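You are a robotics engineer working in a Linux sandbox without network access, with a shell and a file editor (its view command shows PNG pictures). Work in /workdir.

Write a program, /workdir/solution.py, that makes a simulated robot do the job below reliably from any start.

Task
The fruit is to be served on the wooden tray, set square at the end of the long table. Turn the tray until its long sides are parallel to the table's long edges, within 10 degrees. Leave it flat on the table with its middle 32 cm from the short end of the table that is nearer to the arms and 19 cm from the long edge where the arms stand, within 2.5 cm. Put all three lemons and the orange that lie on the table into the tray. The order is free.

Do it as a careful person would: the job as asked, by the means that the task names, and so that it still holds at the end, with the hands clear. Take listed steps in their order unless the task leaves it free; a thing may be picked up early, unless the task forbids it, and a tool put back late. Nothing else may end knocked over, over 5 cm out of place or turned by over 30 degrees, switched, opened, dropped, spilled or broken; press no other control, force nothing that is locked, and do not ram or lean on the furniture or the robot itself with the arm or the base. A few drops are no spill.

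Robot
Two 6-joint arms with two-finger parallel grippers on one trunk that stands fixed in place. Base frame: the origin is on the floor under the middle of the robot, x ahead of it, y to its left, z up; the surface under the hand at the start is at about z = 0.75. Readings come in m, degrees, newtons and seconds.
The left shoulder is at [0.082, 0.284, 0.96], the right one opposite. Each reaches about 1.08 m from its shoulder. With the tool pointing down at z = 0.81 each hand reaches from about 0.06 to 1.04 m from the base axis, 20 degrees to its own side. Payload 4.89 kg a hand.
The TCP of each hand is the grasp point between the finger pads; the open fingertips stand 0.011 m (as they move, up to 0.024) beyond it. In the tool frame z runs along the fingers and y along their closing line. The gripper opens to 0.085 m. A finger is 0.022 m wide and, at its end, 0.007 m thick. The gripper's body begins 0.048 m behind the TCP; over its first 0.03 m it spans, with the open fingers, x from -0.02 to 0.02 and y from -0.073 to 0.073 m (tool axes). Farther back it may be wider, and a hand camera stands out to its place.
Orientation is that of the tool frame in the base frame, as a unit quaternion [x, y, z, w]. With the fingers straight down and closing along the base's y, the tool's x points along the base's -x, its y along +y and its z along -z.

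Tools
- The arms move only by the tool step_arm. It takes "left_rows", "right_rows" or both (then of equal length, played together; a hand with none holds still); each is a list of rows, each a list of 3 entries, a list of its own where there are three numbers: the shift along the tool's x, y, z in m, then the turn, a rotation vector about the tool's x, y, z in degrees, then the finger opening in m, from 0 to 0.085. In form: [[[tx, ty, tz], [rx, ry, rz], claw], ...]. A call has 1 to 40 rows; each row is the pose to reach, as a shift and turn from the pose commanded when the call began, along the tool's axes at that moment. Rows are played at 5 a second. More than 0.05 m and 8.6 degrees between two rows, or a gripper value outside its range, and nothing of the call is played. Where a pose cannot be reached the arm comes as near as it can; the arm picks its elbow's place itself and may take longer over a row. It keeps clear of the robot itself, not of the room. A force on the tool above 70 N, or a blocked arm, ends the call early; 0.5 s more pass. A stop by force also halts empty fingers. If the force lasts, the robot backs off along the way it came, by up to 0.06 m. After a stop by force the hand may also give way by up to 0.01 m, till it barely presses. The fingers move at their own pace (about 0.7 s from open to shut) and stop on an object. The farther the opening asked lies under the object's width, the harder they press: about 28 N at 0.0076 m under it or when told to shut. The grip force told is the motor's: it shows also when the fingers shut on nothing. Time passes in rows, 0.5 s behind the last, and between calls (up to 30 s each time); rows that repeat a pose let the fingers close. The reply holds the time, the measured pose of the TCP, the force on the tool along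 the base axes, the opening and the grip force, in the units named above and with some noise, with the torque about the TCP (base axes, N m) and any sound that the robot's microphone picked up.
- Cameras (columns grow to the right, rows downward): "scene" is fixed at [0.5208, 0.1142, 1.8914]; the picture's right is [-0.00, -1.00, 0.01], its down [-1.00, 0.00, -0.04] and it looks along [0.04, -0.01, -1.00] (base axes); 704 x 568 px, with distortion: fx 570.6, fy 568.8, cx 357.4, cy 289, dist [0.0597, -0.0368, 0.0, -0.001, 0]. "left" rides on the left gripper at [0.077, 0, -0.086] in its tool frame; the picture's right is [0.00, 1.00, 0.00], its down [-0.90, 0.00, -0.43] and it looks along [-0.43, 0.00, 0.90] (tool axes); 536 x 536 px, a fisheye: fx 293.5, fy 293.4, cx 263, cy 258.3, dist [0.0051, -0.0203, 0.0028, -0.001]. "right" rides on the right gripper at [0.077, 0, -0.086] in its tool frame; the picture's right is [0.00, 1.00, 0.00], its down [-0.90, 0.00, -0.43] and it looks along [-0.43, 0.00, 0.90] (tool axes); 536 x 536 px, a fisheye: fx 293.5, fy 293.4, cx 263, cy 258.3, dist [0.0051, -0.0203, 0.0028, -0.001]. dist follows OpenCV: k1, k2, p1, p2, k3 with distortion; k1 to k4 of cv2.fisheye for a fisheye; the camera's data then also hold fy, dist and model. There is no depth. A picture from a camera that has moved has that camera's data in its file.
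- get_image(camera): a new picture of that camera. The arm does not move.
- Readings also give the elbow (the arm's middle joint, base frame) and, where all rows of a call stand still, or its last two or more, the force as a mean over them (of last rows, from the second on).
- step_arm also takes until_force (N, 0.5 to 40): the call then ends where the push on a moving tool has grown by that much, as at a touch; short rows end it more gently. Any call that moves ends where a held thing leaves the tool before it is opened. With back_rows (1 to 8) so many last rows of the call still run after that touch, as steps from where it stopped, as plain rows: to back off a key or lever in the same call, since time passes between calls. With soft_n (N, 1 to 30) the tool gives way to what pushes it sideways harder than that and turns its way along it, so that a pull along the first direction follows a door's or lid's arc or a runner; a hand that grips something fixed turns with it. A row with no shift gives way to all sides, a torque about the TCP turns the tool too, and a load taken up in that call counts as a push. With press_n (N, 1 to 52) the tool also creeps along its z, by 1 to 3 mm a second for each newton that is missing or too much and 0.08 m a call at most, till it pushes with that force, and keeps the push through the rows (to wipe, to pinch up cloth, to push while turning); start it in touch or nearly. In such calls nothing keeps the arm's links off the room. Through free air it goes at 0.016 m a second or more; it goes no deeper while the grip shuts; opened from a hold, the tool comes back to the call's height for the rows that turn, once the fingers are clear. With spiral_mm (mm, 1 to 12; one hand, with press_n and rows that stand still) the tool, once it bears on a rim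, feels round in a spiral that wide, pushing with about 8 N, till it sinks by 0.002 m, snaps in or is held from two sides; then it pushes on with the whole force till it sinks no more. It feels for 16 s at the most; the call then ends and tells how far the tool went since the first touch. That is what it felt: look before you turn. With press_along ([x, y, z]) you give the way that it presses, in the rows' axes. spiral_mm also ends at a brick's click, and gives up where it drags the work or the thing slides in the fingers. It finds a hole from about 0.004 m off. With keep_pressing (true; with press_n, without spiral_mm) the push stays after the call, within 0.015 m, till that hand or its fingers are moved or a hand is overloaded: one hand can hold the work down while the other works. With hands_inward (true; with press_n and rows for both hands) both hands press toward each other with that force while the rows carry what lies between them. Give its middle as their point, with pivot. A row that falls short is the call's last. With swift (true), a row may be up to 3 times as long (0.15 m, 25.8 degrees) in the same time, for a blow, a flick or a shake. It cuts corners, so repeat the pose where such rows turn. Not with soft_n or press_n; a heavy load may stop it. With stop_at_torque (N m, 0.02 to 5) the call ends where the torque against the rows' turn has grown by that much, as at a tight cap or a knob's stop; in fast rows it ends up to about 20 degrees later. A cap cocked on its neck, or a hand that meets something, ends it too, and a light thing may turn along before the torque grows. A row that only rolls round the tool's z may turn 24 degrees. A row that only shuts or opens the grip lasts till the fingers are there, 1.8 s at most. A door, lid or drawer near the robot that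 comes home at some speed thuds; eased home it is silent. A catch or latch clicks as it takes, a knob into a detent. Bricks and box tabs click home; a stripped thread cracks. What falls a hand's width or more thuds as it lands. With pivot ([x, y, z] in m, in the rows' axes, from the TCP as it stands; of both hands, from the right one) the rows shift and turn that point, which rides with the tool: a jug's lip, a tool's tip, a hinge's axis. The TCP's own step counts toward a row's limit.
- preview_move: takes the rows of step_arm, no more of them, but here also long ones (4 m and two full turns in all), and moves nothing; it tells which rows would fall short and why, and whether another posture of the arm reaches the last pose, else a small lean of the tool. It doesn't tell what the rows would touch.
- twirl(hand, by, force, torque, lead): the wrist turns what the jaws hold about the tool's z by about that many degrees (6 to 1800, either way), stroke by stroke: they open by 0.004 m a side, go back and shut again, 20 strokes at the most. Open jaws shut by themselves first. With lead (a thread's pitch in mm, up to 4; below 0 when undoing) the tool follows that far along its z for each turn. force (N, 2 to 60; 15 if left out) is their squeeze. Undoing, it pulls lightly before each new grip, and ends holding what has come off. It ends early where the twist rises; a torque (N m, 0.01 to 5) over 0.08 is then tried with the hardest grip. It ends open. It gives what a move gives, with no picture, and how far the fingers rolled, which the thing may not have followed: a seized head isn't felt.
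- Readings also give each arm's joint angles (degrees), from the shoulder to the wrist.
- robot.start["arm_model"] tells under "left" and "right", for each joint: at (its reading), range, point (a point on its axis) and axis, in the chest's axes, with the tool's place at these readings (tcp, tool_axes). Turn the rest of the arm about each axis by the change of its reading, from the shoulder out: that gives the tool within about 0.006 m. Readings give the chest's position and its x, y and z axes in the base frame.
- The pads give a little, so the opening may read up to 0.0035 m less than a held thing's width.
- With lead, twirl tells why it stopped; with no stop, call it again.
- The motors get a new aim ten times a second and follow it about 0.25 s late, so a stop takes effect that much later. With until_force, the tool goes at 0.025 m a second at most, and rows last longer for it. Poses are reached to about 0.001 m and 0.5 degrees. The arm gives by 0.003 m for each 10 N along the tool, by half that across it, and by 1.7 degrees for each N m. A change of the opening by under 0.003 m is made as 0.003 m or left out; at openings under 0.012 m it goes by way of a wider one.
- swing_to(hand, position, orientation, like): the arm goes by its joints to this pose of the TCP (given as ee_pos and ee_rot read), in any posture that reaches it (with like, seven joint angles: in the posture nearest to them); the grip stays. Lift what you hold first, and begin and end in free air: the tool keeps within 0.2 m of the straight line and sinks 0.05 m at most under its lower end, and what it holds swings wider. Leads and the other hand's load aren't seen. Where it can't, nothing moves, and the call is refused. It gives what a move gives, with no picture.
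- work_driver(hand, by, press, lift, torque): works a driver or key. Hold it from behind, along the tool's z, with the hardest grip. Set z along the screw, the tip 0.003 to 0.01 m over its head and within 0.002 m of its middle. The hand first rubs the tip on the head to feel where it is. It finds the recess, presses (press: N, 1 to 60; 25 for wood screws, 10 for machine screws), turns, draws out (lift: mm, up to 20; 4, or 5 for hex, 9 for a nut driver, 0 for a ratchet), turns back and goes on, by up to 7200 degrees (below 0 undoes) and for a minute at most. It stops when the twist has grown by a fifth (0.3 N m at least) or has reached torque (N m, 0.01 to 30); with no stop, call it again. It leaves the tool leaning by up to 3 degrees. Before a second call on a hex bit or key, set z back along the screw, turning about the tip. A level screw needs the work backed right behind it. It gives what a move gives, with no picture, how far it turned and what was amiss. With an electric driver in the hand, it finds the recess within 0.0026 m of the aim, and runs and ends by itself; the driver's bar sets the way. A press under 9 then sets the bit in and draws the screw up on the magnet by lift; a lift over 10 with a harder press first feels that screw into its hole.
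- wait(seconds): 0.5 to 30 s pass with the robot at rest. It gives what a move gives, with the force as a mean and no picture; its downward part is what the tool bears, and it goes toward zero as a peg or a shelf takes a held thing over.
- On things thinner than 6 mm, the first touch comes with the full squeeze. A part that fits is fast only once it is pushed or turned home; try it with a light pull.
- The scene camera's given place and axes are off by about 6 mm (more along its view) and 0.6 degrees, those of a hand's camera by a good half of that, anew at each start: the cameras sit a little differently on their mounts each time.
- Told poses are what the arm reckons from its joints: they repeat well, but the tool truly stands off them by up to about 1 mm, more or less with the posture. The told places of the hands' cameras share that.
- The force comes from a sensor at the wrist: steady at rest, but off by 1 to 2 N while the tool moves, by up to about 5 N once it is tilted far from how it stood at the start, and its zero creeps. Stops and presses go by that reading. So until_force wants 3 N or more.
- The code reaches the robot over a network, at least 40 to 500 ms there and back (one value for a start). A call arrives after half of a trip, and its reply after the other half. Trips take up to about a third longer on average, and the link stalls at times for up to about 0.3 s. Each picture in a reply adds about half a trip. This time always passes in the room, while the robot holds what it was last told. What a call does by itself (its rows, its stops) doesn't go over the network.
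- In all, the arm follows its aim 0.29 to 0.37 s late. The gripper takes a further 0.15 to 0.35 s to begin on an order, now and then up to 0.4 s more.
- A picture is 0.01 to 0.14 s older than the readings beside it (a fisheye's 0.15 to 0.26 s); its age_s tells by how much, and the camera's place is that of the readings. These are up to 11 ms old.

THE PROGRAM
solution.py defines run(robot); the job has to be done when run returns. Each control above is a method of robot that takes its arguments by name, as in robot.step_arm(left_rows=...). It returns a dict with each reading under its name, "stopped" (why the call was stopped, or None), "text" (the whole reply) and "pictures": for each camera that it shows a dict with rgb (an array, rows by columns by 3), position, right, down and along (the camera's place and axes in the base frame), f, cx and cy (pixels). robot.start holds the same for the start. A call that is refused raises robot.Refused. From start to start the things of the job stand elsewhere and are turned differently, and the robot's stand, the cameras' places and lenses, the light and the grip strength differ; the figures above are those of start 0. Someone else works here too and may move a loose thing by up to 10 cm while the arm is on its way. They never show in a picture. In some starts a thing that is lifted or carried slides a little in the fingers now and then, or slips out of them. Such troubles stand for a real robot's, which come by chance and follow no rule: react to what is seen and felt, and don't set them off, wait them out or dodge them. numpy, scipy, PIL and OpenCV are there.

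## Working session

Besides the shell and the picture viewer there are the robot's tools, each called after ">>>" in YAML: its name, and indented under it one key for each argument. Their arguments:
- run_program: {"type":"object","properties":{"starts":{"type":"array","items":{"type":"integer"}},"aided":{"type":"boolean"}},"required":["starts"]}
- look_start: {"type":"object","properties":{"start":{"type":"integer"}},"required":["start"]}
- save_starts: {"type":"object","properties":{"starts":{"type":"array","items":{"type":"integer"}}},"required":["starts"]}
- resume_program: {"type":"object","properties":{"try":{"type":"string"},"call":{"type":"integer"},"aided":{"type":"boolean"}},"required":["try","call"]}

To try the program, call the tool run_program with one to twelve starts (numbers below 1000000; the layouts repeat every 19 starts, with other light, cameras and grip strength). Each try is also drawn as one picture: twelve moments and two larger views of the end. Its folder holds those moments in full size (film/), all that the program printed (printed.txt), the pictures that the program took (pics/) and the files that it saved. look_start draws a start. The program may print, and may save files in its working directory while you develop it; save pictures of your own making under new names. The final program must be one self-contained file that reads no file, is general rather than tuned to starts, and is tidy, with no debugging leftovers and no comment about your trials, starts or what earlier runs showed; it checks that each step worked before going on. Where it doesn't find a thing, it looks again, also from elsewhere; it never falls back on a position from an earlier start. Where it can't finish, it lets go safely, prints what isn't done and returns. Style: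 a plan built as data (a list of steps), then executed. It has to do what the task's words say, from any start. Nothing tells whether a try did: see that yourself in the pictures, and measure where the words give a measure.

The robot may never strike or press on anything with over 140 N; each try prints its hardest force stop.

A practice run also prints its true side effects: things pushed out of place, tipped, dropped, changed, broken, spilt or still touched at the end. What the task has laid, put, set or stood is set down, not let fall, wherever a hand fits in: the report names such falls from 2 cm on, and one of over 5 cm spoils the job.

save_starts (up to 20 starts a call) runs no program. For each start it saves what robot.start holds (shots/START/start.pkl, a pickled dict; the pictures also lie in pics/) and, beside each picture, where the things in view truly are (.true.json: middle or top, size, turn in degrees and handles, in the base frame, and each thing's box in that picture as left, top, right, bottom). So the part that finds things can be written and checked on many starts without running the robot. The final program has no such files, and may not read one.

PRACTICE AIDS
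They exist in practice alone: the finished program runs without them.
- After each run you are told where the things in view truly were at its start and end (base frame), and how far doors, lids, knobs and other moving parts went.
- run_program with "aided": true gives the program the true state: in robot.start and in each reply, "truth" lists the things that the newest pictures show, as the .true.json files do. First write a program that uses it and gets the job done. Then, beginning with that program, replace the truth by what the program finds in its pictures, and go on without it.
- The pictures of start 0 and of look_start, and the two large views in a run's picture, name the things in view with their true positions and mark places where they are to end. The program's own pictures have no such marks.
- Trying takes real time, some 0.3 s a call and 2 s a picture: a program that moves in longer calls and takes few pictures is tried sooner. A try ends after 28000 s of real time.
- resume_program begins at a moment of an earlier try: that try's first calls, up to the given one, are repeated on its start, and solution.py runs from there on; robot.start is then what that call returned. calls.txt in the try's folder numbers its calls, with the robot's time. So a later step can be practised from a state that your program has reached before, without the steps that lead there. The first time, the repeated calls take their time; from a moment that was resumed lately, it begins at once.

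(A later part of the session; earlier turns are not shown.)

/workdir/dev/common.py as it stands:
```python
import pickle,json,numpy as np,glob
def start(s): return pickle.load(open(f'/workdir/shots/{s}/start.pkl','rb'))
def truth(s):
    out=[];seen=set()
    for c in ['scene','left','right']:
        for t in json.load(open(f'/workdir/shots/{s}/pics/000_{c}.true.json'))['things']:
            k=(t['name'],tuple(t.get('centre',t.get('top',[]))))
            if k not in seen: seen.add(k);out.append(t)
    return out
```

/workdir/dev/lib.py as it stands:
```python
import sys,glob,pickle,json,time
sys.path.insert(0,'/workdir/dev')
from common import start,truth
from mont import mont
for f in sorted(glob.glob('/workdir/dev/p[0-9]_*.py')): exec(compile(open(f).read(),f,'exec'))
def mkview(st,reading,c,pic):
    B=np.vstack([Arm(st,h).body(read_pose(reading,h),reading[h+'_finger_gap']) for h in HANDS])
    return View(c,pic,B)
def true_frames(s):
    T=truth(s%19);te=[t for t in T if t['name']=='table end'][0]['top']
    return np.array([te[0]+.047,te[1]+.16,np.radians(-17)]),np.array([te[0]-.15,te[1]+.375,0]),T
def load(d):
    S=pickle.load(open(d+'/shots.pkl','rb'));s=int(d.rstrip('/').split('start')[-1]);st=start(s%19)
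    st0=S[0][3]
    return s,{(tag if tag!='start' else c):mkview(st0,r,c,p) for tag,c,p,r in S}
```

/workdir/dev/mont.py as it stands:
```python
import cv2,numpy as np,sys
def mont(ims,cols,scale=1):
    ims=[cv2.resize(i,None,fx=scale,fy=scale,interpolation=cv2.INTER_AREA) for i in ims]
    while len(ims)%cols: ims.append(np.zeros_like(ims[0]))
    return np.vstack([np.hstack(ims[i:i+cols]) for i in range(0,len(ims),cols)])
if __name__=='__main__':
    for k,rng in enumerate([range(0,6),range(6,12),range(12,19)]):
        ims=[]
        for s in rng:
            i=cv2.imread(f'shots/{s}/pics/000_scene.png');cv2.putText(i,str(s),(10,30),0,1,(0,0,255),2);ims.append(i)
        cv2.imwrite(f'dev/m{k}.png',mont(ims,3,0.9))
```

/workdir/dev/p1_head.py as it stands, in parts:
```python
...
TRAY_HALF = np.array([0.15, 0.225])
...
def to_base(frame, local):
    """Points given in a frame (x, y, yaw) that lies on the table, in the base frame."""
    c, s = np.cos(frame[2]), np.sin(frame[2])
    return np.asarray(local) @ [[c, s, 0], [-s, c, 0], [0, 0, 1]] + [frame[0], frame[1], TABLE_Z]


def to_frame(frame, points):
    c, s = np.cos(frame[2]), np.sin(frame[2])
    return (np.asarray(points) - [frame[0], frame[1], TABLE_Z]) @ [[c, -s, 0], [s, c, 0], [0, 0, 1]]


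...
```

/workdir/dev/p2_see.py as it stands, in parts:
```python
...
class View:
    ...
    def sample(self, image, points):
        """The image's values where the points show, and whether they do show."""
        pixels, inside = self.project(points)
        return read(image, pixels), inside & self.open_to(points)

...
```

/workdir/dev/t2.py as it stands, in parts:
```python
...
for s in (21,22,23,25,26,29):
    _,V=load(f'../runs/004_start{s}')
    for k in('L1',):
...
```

View /workdir/dev/a.png

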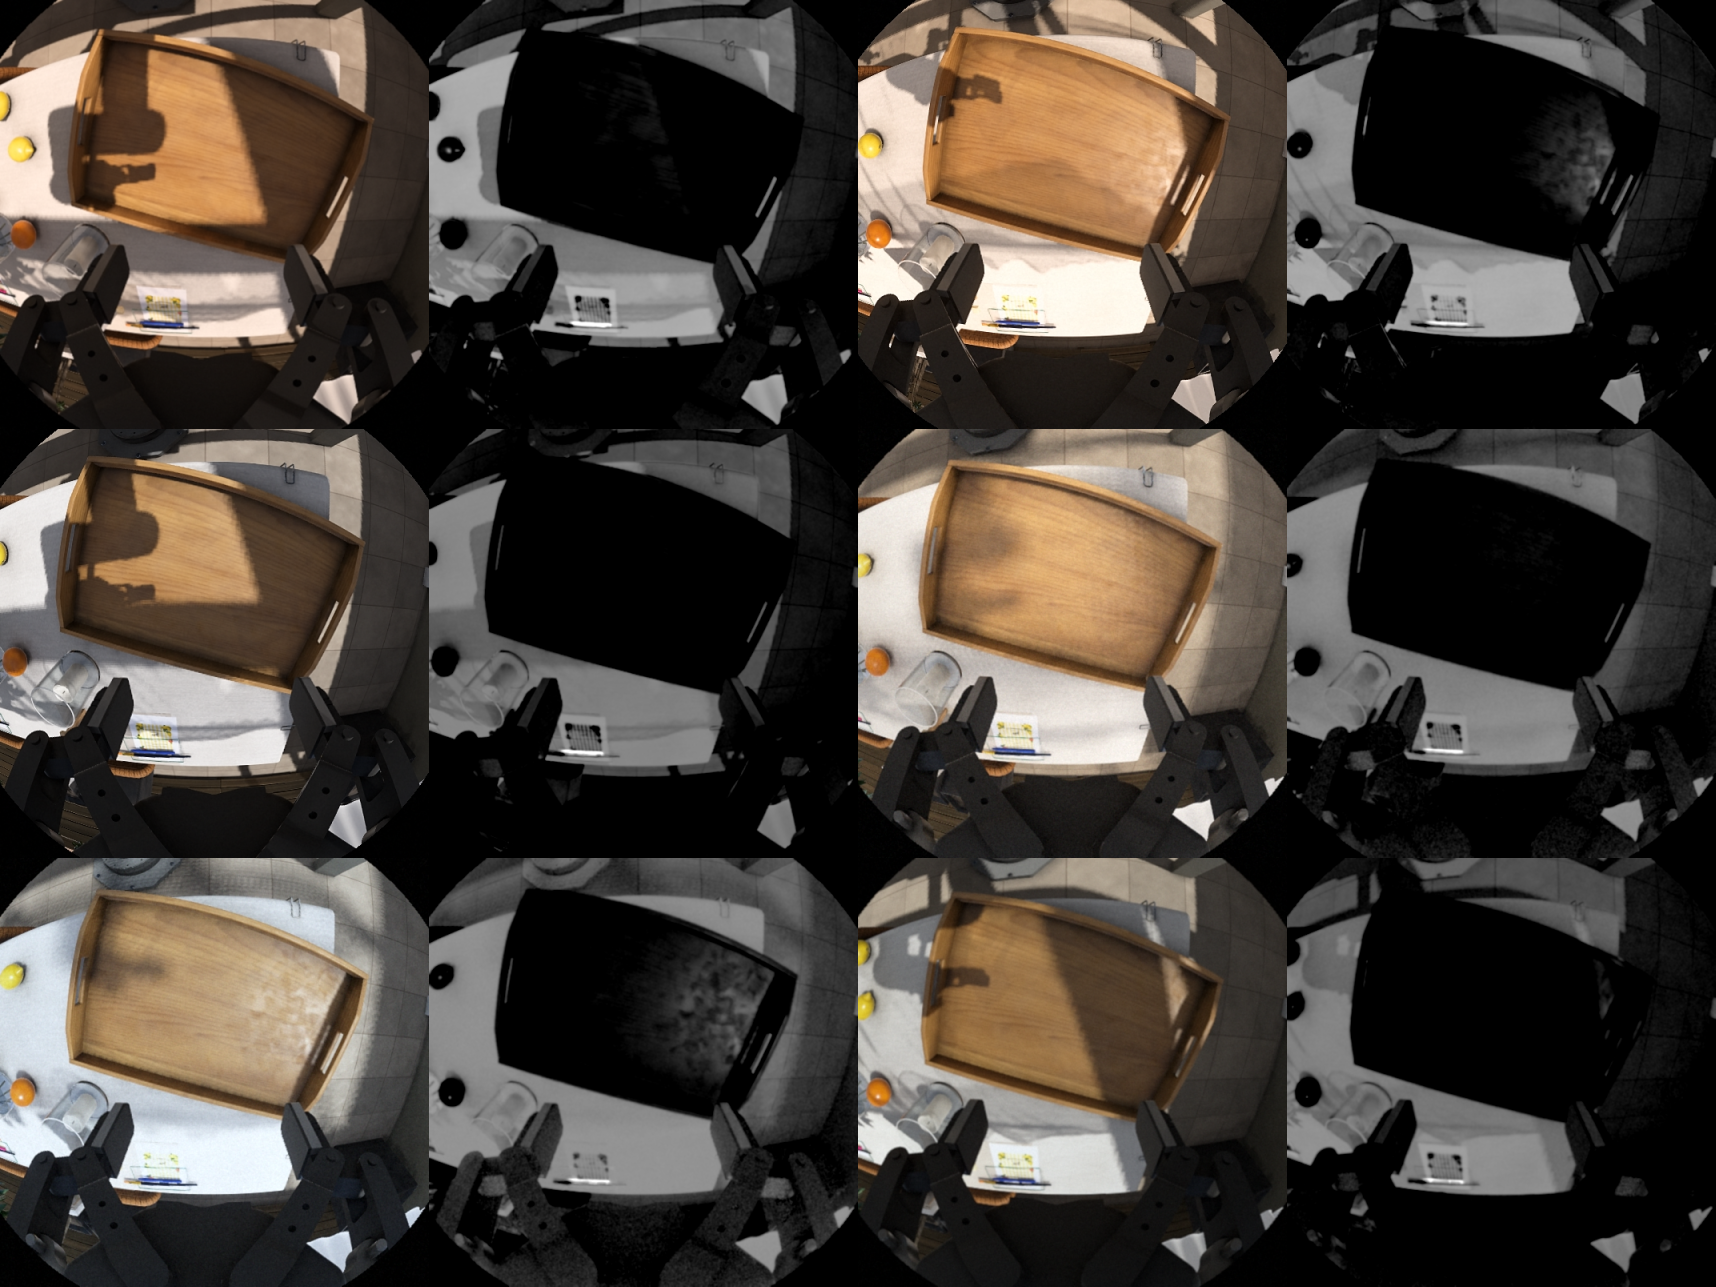

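```bash
cd /workdir/dev; cat > t3.py <<'E'
from lib import *
rng=np.random.default_rng(0);ims=[]
for s in range(19,31):
    _,V=load(f'../runs/004_start{s}');tt,tb,T=true_frames(s)
    im=np.full((400,450,3),255,'u1')
    for k in('L1','L2'):
        v=V[k]
        P=np.column_stack([rng.uniform(-.15,.6,3000),rng.uniform(-.5,.2,3000),np.zeros(3000)]);B=to_base(tb,P)
        l,ok=v.sample(v.light,B);w,_=v.sample(v.warm,B)
        ok&=(np.abs(to_frame(tt,B)[:,:2])-TRAY_HALF).max(1)>.06
        cloth=(P[:,0]>.01)&(P[:,1]<-.01)&(P[:,1]>-.3);floor=(P[:,0]<-.01)|(P[:,1]>.01)
        for m,col in((cloth,(255,0,0)),(floor,(0,0,255))):
            for a,b in zip(w[m&ok],l[m&ok]):cv2.circle(im,(int(180+a*600),int(60-b*170)),1,col,-1)
    for a in(-.2,0,.2,.4):cv2.line(im,(int(180+a*600),0),(int(180+a*600),400),(200,200,200))
    for b in(0,-.5,-1,-1.5):cv2.line(im,(0,int(60-b*170)),(450,int(60-b*170)),(200,200,200))
    cv2.putText(im,str(s),(5,20),0,.7,0);cv2.rectangle(im,(0,0),(449,399),0);ims.append(im)
cv2.imwrite('a.png',mont(ims,4,0.9))
E
python3 t3.py
```

```text
(no output)
```

View /workdir/dev/a.png

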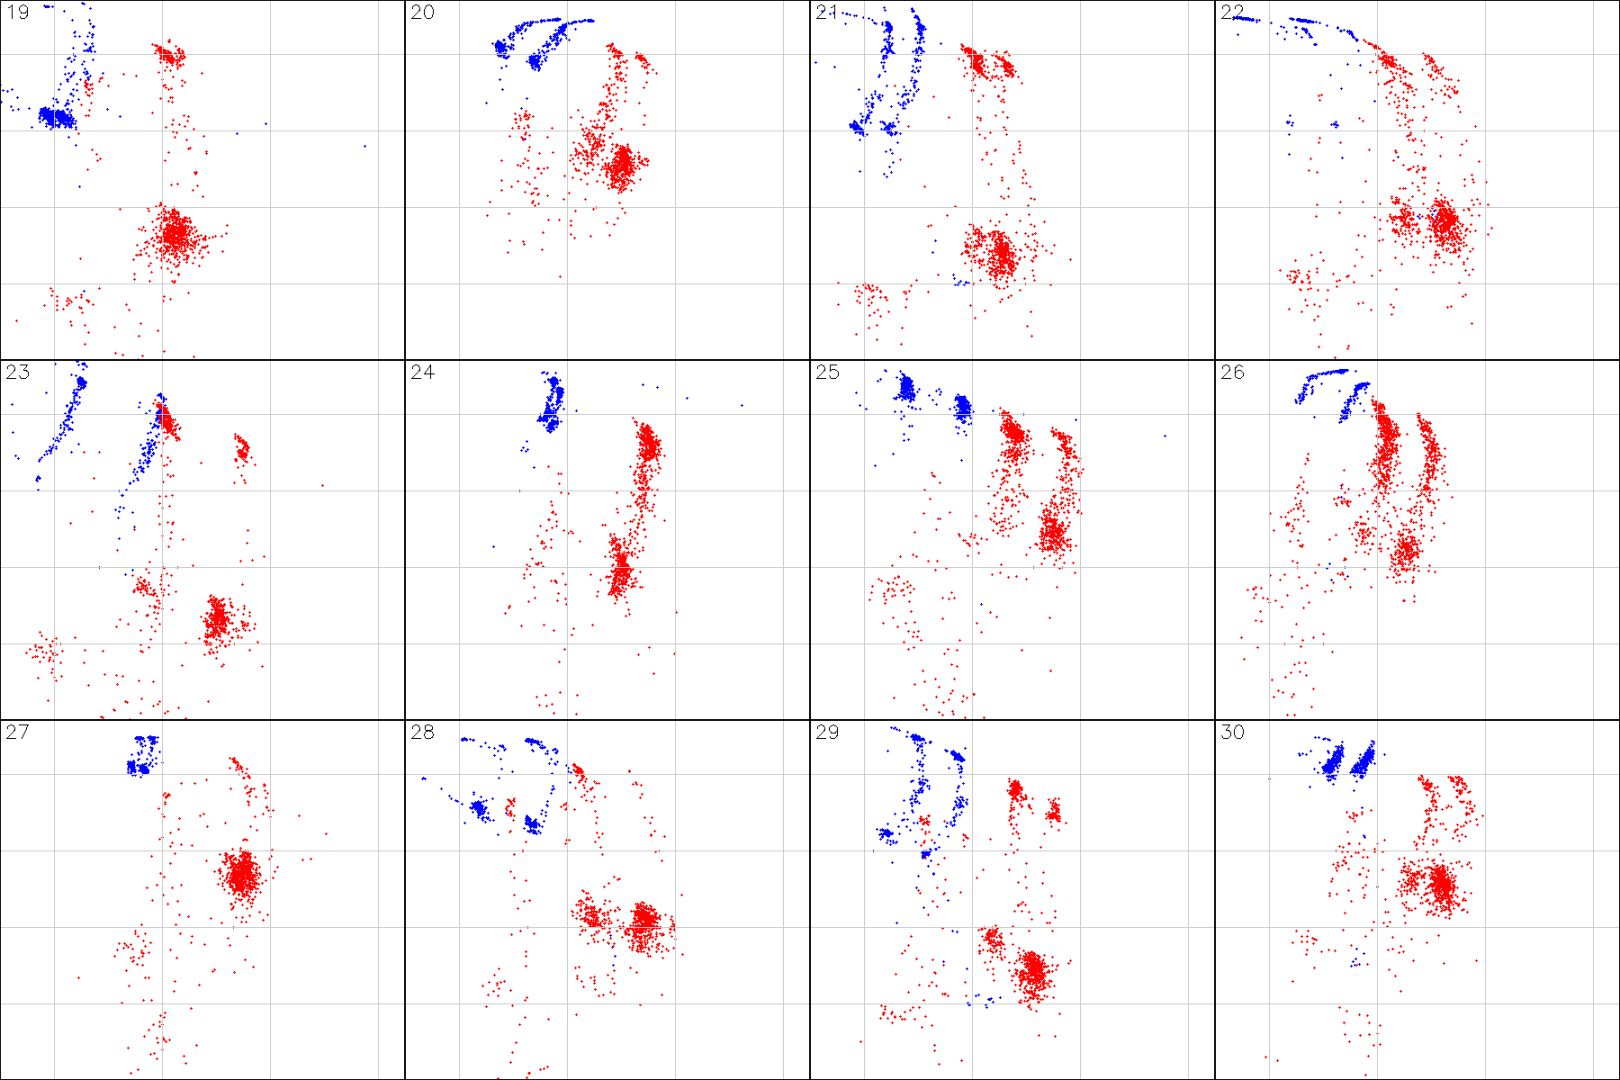

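```bash
cd /workdir; ls; ls dev; wc -l dev/*.py; cat dev/p1_head.py dev/p2_see.py
```

```text
dev
pics
runs
shots
solution.py
start0
a.png
base.py
common.py
geo.py
lib.py
m0.png
m1.png
m2.png
m_left.png
m_right.png
mont.py
p1_head.py
p2_see.py
p3_arm.py
plant.npz
t1.py
t2.py
t3.py
views.py
   27 dev/base.py
    9 dev/common.py
   26 dev/geo.py
   15 dev/lib.py
   11 dev/mont.py
   55 dev/p1_head.py
  359 dev/p2_see.py
   77 dev/p3_arm.py
   25 dev/t1.py
    8 dev/t2.py
   17 dev/t3.py
   12 dev/views.py
  641 total
"""Set the wooden tray square at the table's end and serve the fruit on it.

The cameras find the table's corner, the tray, the fruit and what stands in the way.
From that a plan is made as a list of steps. Each step is checked as it is done, and
after any surprise the robot looks again and plans anew.
"""
import itertools
from collections import namedtuple

import cv2
import numpy as np
from scipy import ndimage
from scipy.spatial import ConvexHull
from scipy.spatial.transform import Rotation

# The job. Lengths are in metres, angles in radians.
TABLE_Z = 0.75
FROM_EDGE, FROM_END = 0.19, 0.32
WANTED = {"lemon": 3, "orange": 1}

# The things. The tray's x runs across it and its y along it, as the base's do when it is square.
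TRAY_HALF = np.array([0.15, 0.225])
TRAY_WALL, TRAY_FLOOR = 0.011, 0.011
SIDE_HEIGHT, END_HEIGHT, END_FLAT = 0.048, 0.065, 0.075
FRUIT_RADIUS = {"lemon": (0.021, 0.032), "orange": (0.029, 0.040)}

HANDS = ("left", "right")
CAMERAS = ("scene",) + HANDS
UP = np.array([0.0, 0.0, 1.0])
OPEN = 0.085


def unit(vectors):
    return vectors / np.maximum(np.linalg.norm(vectors, axis=-1, keepdims=True), 1e-12)


def to_base(frame, local):
    """Points given in a frame (x, y, yaw) that lies on the table, in the base frame."""
    c, s = np.cos(frame[2]), np.sin(frame[2])
    return np.asarray(local) @ [[c, s, 0], [-s, c, 0], [0, 0, 1]] + [frame[0], frame[1], TABLE_Z]


def to_frame(frame, points):
    c, s = np.cos(frame[2]), np.sin(frame[2])
    return (np.asarray(points) - [frame[0], frame[1], TABLE_Z]) @ [[c, -s, 0], [s, c, 0], [0, 0, 1]]


def grid(xs, ys, zs):
    return np.stack(np.meshgrid(xs, ys, zs, indexing="ij"), -1)


def half_turns_off(angle):
    return (angle + np.pi / 2) % np.pi - np.pi / 2


# ---------------------------------------------------------------- pictures

class View:
    """One picture with its camera, its colours and the robot's own parts that block it."""

    def __init__(self, camera, picture, blockers):
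        self.camera, self.picture = camera, picture
        self.fisheye = picture.get("model") == "fisheye"
        self.focal = np.array([picture["f"], picture.get("fy", picture["f"])], float)
        self.middle = np.array([picture["cx"], picture["cy"]], float)
        self.dist = np.array(picture.get("dist", np.zeros(5)), float)
        self.mount(np.zeros(6))
        self.blockers = blockers[np.linalg.norm(blockers[:, :3] - self.origin, axis=1) > blockers[:, 3] + 0.004]

        self.rgb = cv2.GaussianBlur(picture["rgb"].astype(np.float32), (0, 0), 0.8) + 4
        self.size = np.array(self.rgb.shape[1::-1])
        some = self.rgb[::4, ::4].reshape(-1, 3)
        pale = some[(some.min(1) > 70) & (some.max(1) < 250) & (some.max(1) < 1.45 * some.min(1))]
        pale = pale[pale.sum(1) >= np.median(pale.sum(1))] if len(pale) > 50 else np.full((1, 3), 180.0)
        logs = np.log(self.rgb) - np.median(np.log(pale), 0).astype(np.float32)
        self.light = logs.mean(2)
        self.red = logs[..., 0] - logs[..., 1]
        self.yellow = logs[..., 1] - logs[..., 2]
        self.warm = self.red + self.yellow

    def mount(self, error):
        """Correct the told place of the camera by a shift and a turn along its own axes."""
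        axes = np.array([self.picture[name] for name in ("right", "down", "along")], float)
        self.origin = np.asarray(self.picture["position"], float) + error[:3] @ axes
        self.axes = Rotation.from_rotvec(error[3:]).as_matrix() @ axes

    def _bend(self, angle):
        return angle * np.polyval(np.append(self.dist[3::-1], 1), angle ** 2)

    def project(self, points):
        """The pixels of points, and whether they lie in the picture."""
        x, y, z = np.moveaxis((points - self.origin) @ self.axes.T, -1, 0)
        aside = np.hypot(x, y) + 1e-12
        angle = np.arctan2(aside, z)
        if self.fisheye:
            flat = np.stack([x, y], -1) * (self._bend(angle) / aside)[..., None]
        else:
            k1, k2, p1, p2, k3 = self.dist
            x, y = x / np.maximum(z, 1e-3), y / np.maximum(z, 1e-3)
            r2 = x * x + y * y
            gain = np.polyval([k3, k2, k1, 1], r2)
            flat = np.stack([x * gain + 2 * p1 * x * y + p2 * (r2 + 2 * x * x),
                             y * gain + 2 * p2 * x * y + p1 * (r2 + 2 * y * y)], -1)
        pixels = flat * self.focal + self.middle
        inside = (pixels > 2).all(-1) & (pixels < self.size - 3).all(-1)
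        return pixels, inside & (angle < (1.0 if self.fisheye else 0.88))

    def rays(self, pixels):
        flat = (np.asarray(pixels, float) - self.middle) / self.focal
        if self.fisheye:
            bent = np.linalg.norm(flat, axis=1)
            angle = bent.copy()
            for _ in range(5):
                angle += bent - self._bend(angle)
            return np.column_stack([unit(flat) * np.sin(angle)[:, None], np.cos(angle)]) @ self.axes
        flat = cv2.undistortPoints(flat[:, None], np.eye(3), self.dist)[:, 0]
        return unit(np.column_stack([flat, np.ones(len(flat))])) @ self.axes

    def open_to(self, points):
        """Whether no part of the robot stands between the camera and the points."""
        rays = points - self.origin
        far = np.linalg.norm(rays, axis=-1)
        free = np.ones(far.shape, bool)
        for *centre, radius in self.blockers:
            offset = centre - self.origin
            along = rays @ offset / far
            free &= ~((along > 0) & (along < far) & (offset @ offset - along ** 2 < radius ** 2))
        return free

    def sample(self, image, points):
        """The image's values where the points show, and whether they do show."""
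        pixels, inside = self.project(points)
        return read(image, pixels), inside & self.open_to(points)

    def wood(self):
        return (self.warm > 0.3) & (self.red > 0.1) & (self.yellow < 0.25 + 1.3 * self.red)

    def leaves(self):
        return (self.red < -0.1) & (self.yellow > 0.03) & (self.light < -0.4)

    def peel(self, kind):
        if kind == "lemon":
            return (self.yellow > 0.33 + 1.6 * np.maximum(self.red, 0)) & (self.red > -0.1) & (self.red < 0.27)
        return (self.red > 0.28) & (self.warm > 1.02) & (self.yellow > 0.5) & (self.light > -1.7)


def read(image, pixels):
    where = np.moveaxis(pixels[..., ::-1], -1, 0)
    if image.ndim == 3:
        return np.stack([read(image[..., k], pixels) for k in range(3)], -1)
    return ndimage.map_coordinates(image.astype(np.float32, copy=False), where, order=1, mode="nearest")


# ---------------------------------------------------------------- tray and table

TRAY_CORNERS = np.array([[sx * x, sy * TRAY_HALF[1], z] for sx in (-1, 1) for sy in (-1, 1)
                         for x, z in ((TRAY_HALF[0], 0), (TRAY_HALF[0], SIDE_HEIGHT), (END_FLAT, END_HEIGHT))])


def search_tray(views):
    """The tray's rough frame, from a rectangle matched to the wood seen from above, or None."""
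    cell = 0.006
    plane = grid(np.arange(0.2, 1.3, cell), np.arange(-0.5, 1.0, cell), [TABLE_Z + SIDE_HEIGHT])[:, :, 0]
    votes, count = np.zeros(plane.shape[:2]), np.zeros(plane.shape[:2])
    for view in views:
        wood, seen = view.sample(view.wood() | view.peel("lemon"), plane)
        votes += seen * (2 * wood - 1)
        count += seen
    votes = (votes / np.maximum(count, 1)).astype(np.float32)
    span = np.arange(-55, 56) * cell
    best, frame = 0.3, None
    for yaw in np.radians(np.arange(-90, 90, 2)):
        out = (np.abs(to_frame((0, 0, yaw), grid(span, span, [0])[:, :, 0])[..., :2]) - TRAY_HALF).max(-1)
        body, band, ring = out < 0, (out < 0) & (out > -0.03), (out >= 0) & (out < 0.03)
        shape = 0.4 * body / body.sum() + 0.3 * band / band.sum() - 0.3 * ring / ring.sum()
        score = cv2.filter2D(votes, -1, shape.astype(np.float32), borderType=cv2.BORDER_CONSTANT)
        if score.max() > max(best, 0.5):
            best = score.max()
            frame = np.append(plane[np.unravel_index(score.argmax(), score.shape)][:2], yaw)
    return frame


def cloth_likeness(view):
    """High on the white cloth, low on the floor, and little changed by sun or shade."""
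    return view.light - 3.0 * view.warm


def search_table(views, tray):
    """The frame of the table's near left corner, from straight cloth edges round the tray, or None."""
    cell, reach = 0.003, 4
    xs, ys = np.arange(-0.42, 0.42, cell), np.arange(-0.6, 0.5, cell)
    plane = grid(xs, ys, [0.0])[:, :, 0]
    points = to_base((tray[0], tray[1], 0), plane)
    steps = []
    for axis, inward in ((0, 1), (1, -1)):
        agreed = np.full(plane.shape[:2], np.inf)
        for view in views:
            cloth, seen = view.sample(cloth_likeness(view), points)
            seen &= view.sample(view.warm, points)[0] < 0.3
            cloth = ndimage.uniform_filter(cloth, 3)
            seen = ndimage.minimum_filter(seen, 2 * reach + 1)
            step = inward * (np.roll(cloth, -reach // 2, axis) - np.roll(cloth, reach // 2, axis))
            agreed = np.where(seen, np.minimum(agreed, step), agreed)
        steps.append(np.clip(np.where(np.isfinite(agreed), agreed, 0), -0.3, 0.9))
    best, frame = 0, None
    for yaw in np.radians(np.arange(-15, 15.1, 0.75)):
        local = to_frame((0, 0, yaw), plane)
        lines = []
        for axis, inward in ((0, 1), (1, -1)):
            bins = np.round(-inward * local[..., axis] / cell).astype(int)
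            use = bins > 0.03 / cell
            strength = np.bincount(bins[use], steps[axis][use]) * cell
            lines.append((strength.max(), -inward * strength.argmax() * cell))
        (edge, x), (end, y) = lines
        if min(edge, end) > 0.05 and edge + end > best:
            best, frame = edge + end, np.append(to_base((tray[0], tray[1], yaw), [x, y, 0])[:2], yaw)
    return frame


def tray_outline(view, tray):
    """Points on the tray's outline in this view, in its frame, each with a point a little further along."""
    eye = to_frame(tray, view.origin)
    flat = eye[:2] + (TRAY_CORNERS[:, :2] - eye[:2]) * (eye[2] / (eye[2] - TRAY_CORNERS[:, 2:]))
    hull = TRAY_CORNERS[ConvexHull(flat).vertices]
    points, ahead = [], []
    for a, b in zip(hull, np.roll(hull, -1, 0)):
        length = np.linalg.norm(b - a)
        if length > 0.05 and (a[1] == b[1] or (a[0] == b[0] and a[2] == b[2] < END_HEIGHT)):
            run = a + np.arange(0.012, length - 0.01, 0.01)[:, None] * (b - a) / length
            points.extend(run)
            ahead.extend(run + 0.001 * (b - a) / length)
    return np.array(points), np.array(ahead)


def table_outline(view, table):
    """The same for the table top's edges, where the camera is far enough in that no hanging cloth shows."""
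    eye = to_frame(table, view.origin)
    run = np.arange(0.02, 0.8, 0.01)[:, None]
    points, ahead = np.empty((0, 3)), np.empty((0, 3))
    for depth, way, turn in ((eye[0], [0, -1, 0], 1), (-eye[1], [1, 0, 0], -1)):
        if depth > 0.16 * eye[2]:
            line = run[:55] * way if turn < 0 else run * way
            points, ahead = np.vstack([points, line]), np.vstack([ahead, line + 0.001 * turn * np.array(way)])
    return points, ahead


def find_edges(view, points, ahead, reach, of_tray):
    """Search across an outline for the true edge: pixels, outward normals, offsets, found, visible."""
    pixels, inside = view.project(points)
    along = unit(view.project(ahead)[0] - pixels)
    normal = np.column_stack([-along[:, 1], along[:, 0]])
    offsets = np.arange(-reach - 3, reach + 3.1, 0.5)
    across = pixels[:, None] + offsets[:, None] * normal[:, None]
    warm = read(view.warm, across)
    signal = np.clip(warm, 0.1, 0.55) if of_tray else read(cloth_likeness(view), across)
    smooth = ndimage.uniform_filter1d(signal, 5, axis=1)
    drop = smooth[:, 2:-10] - smooth[:, 10:-2]
    at, rows = drop.argmax(1) + 6, np.arange(len(points))
    if of_tray:
        found = drop.max(1) > 0.15
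    else:
        found = (drop.max(1) > 0.3) & (warm[rows, at - 6] < 0.2) & (warm[rows, at + 6] < 0.35)
    colours = read(view.rgb, across[rows[:, None], at[:, None] + np.arange(-6, 7)])
    contrast = colours[:, :2].mean(1) - colours[:, -2:].mean(1)
    share = np.einsum("nkc,nc->nk", colours - colours[:, -2:].mean(1, keepdims=True), contrast)
    share = np.clip(share / ((contrast ** 2).sum(1, keepdims=True) + 1e-6), 0, 1)
    offset = offsets[at] + 0.5 * (share.sum(1) - 6.5)
    visible = inside & view.open_to(points)
    return pixels, normal, offset, found & visible, visible


class Gauge:
    """The tray's frame, the table's frame and the cameras' mounting errors, fitted together to edges."""

    TRAY, TABLE = slice(0, 3), slice(3, 6)
    MOUNT = {camera: slice(6 + 6 * k, 12 + 6 * k) for k, camera in enumerate(CAMERAS)}

    def __init__(self):
        self.state = np.zeros(24)
        self.spread = np.diag(np.repeat([0.05, 0.05, 0.005, 0.007, 0.0025, 0.004, 0.0025, 0.004], 3) ** 2)
        self.has_table = False

    @property
    def tray(self):
        return self.state[self.TRAY].copy()

    @property
    def table(self):
        return self.state[self.TABLE].copy()

    def mounted(self, view, state=None):
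        view.mount((self.state if state is None else state)[self.MOUNT[view.camera]])
        return view

    def set_table(self, frame):
        self.state[self.TABLE], self.has_table = frame, True

    def _equations(self, view, part, state, reach):
        outline = tray_outline if part == self.TRAY else table_outline
        points, ahead = outline(self.mounted(view, state), state[part])
        if not len(points):
            return np.empty((0, 24)), np.empty(0), 0
        pixels, normal, offset, found, visible = find_edges(
            view, to_base(state[part], points), to_base(state[part], ahead), reach, part == self.TRAY)
        slopes = np.zeros((len(points), 24))
        for k in np.r_[part, self.MOUNT[view.camera]]:
            nudged = state + 1e-5 * np.eye(24)[k]
            moved = self.mounted(view, nudged).project(to_base(nudged[part], points))[0]
            slopes[:, k] = ((moved - pixels) * normal).sum(1) / 1e-5
        return slopes[found], offset[found], visible.sum()

    def fit(self, views, tray):
        """Refine all from a guess of the tray's frame. Nothing is kept unless the tray's outline fits."""
        prior, spread = self.state.copy(), self.spread.copy()
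        prior[self.TRAY] = tray
        spread[self.TRAY], spread[:, self.TRAY] = 0, 0
        spread[self.TRAY, self.TRAY] = np.eye(3) * 0.05 ** 2
        known, state = np.linalg.inv(spread), prior.copy()
        parts = [self.TRAY, self.TABLE] if self.has_table else [self.TRAY]
        for reach in (16, 8, 4, 3):
            sets = [self._equations(view, part, state, reach) for part in parts for view in views]
            slopes, offsets = np.vstack([s[0] for s in sets]), np.concatenate([s[1] for s in sets])
            step = np.zeros(24)
            for scale in np.geomspace(reach, 1.0, 6):
                weights = 1 / (1 + ((offsets - slopes @ step) / scale) ** 2) ** 2 / 2.0 ** 2
                information = known + slopes.T @ (slopes * weights[:, None])
                step = np.linalg.solve(information, known @ (prior - state) + slopes.T @ (weights * offsets))
            state += step
        on_tray = sets[:len(views)]
        agree = sum((np.abs(s[1]) < 1.5).sum() for s in on_tray)
        spread = np.linalg.inv(information)
        good = agree > max(30, 0.55 * sum(s[2] for s in on_tray)) and spread[0, 0] + spread[1, 1] < 0.007 ** 2
        if good:
            self.state, self.spread = state, spread
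        for view in views:
            self.mounted(view)
        return good


# ---------------------------------------------------------------- fruit

Fruit = namedtuple("Fruit", "kind centre radius heading in_tray doubt")


def over_tray(tray, point):
    return bool((np.abs(to_frame(tray, point)[:2]) < TRAY_HALF).all())


def round_patches(mask):
    """The pixels of each roundish patch of a mask; patches that touch are told apart."""
    mask = cv2.morphologyEx(mask.astype(np.uint8), cv2.MORPH_OPEN, np.ones((3, 3), np.uint8))
    labels, _ = ndimage.label(ndimage.binary_fill_holes(mask))
    for number, box in enumerate(ndimage.find_objects(labels), 1):
        patch = np.pad(labels[box] == number, 1)
        depth = ndimage.distance_transform_edt(patch)[patch]
        pixels = np.argwhere(patch)[:, ::-1] + [box[1].start - 1, box[0].start - 1]
        cores, left = [], depth.copy()
        while left.max() > max(4, 0.62 * depth.max()):
            core = left.argmax()
            cores.append(np.linalg.norm(pixels - pixels[core], axis=1) / depth[core])
            left[cores[-1] < 1.3] = 0
        for k, distance in enumerate(cores):
            yield pixels[(np.argmin(cores, 0) == k) & (distance < 2)]


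def measure_fruit(view, kind, pixels, tray):
    """A fruit resting on the table or in the tray that would look like these pixels, or None."""
    rays = view.rays(pixels)
    sight = unit(rays.mean(0))
    if sight[2] > -0.25:
        return None
    level = unit(np.cross(UP, sight + [1e-6, 0, 0]))
    basis = np.array([level, np.cross(sight, level)])
    flat = (rays @ basis.T / (rays @ sight)[:, None]).astype(np.float32)
    hull = cv2.convexHull(flat * 1000)
    shape = cv2.moments(hull)
    if shape["m00"] <= 0:
        return None
    sight = unit(sight + np.array([shape["m10"], shape["m01"]]) / shape["m00"] / 1000 @ basis)
    sizes, ways = np.linalg.eigh(np.array([[shape["mu20"], shape["mu11"]], [shape["mu11"], shape["mu02"]]]))
    short, long = np.sin(np.arctan(2 * np.sqrt(sizes / shape["m00"]) / 1000 + 0.7 / view.focal[0]))
    half = short if kind == "lemon" else (short + long) / 2
    for floor in (TRAY_FLOOR, 0):
        distance = (view.origin[2] - TABLE_Z - floor) / (half - sight[2])
        centre = view.origin + distance * sight
        if over_tray(tray, centre):
            break
    radius, (least, most) = distance * half, FRUIT_RADIUS[kind]
    if not 0.7 * least < radius < 1.1 * most or long > 2.0 * short:
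        return None
    axis = ways[:, 1] @ basis
    axis -= sight * axis[2] / sight[2]
    rim = centre + 1.15 * distance * long * np.array([[np.cos(t), np.sin(t)] for t in np.arange(12) * np.pi / 6]) @ basis
    whole = (least < radius < most and long < (1.45 if kind == "lemon" else 1.12) * short
             and len(pixels) > 0.92 * cv2.contourArea(cv2.convexHull(pixels.astype(np.int32)))
             and view.project(rim)[1].all() and view.open_to(rim).all())
    doubt = distance / -sight[2] + (0 if whole else 2)
    return Fruit(kind, centre, float(np.clip(radius, least, most)), np.arctan2(axis[1], axis[0]), floor > 0, doubt)


def find_fruit(views, tray, table):
    """Every fruit on the table or in the tray, each from the view that shows it best."""
    seen = [measure_fruit(view, kind, pixels, tray)
            for view in views for kind in WANTED for pixels in round_patches(view.peel(kind))]
    found = []
    for fruit in sorted(filter(None, seen), key=lambda fruit: fruit.doubt):
        x, y, _ = to_frame(table, fruit.centre)
        apart = 0.04 if fruit.doubt < 2 else 0.05
        if ((fruit.in_tray or (0 < x < 0.65 and -1.2 < y < 0))
                and all(np.linalg.norm(fruit.centre - other.centre) > apart for other in found)):
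            found.append(fruit)
    return found
```

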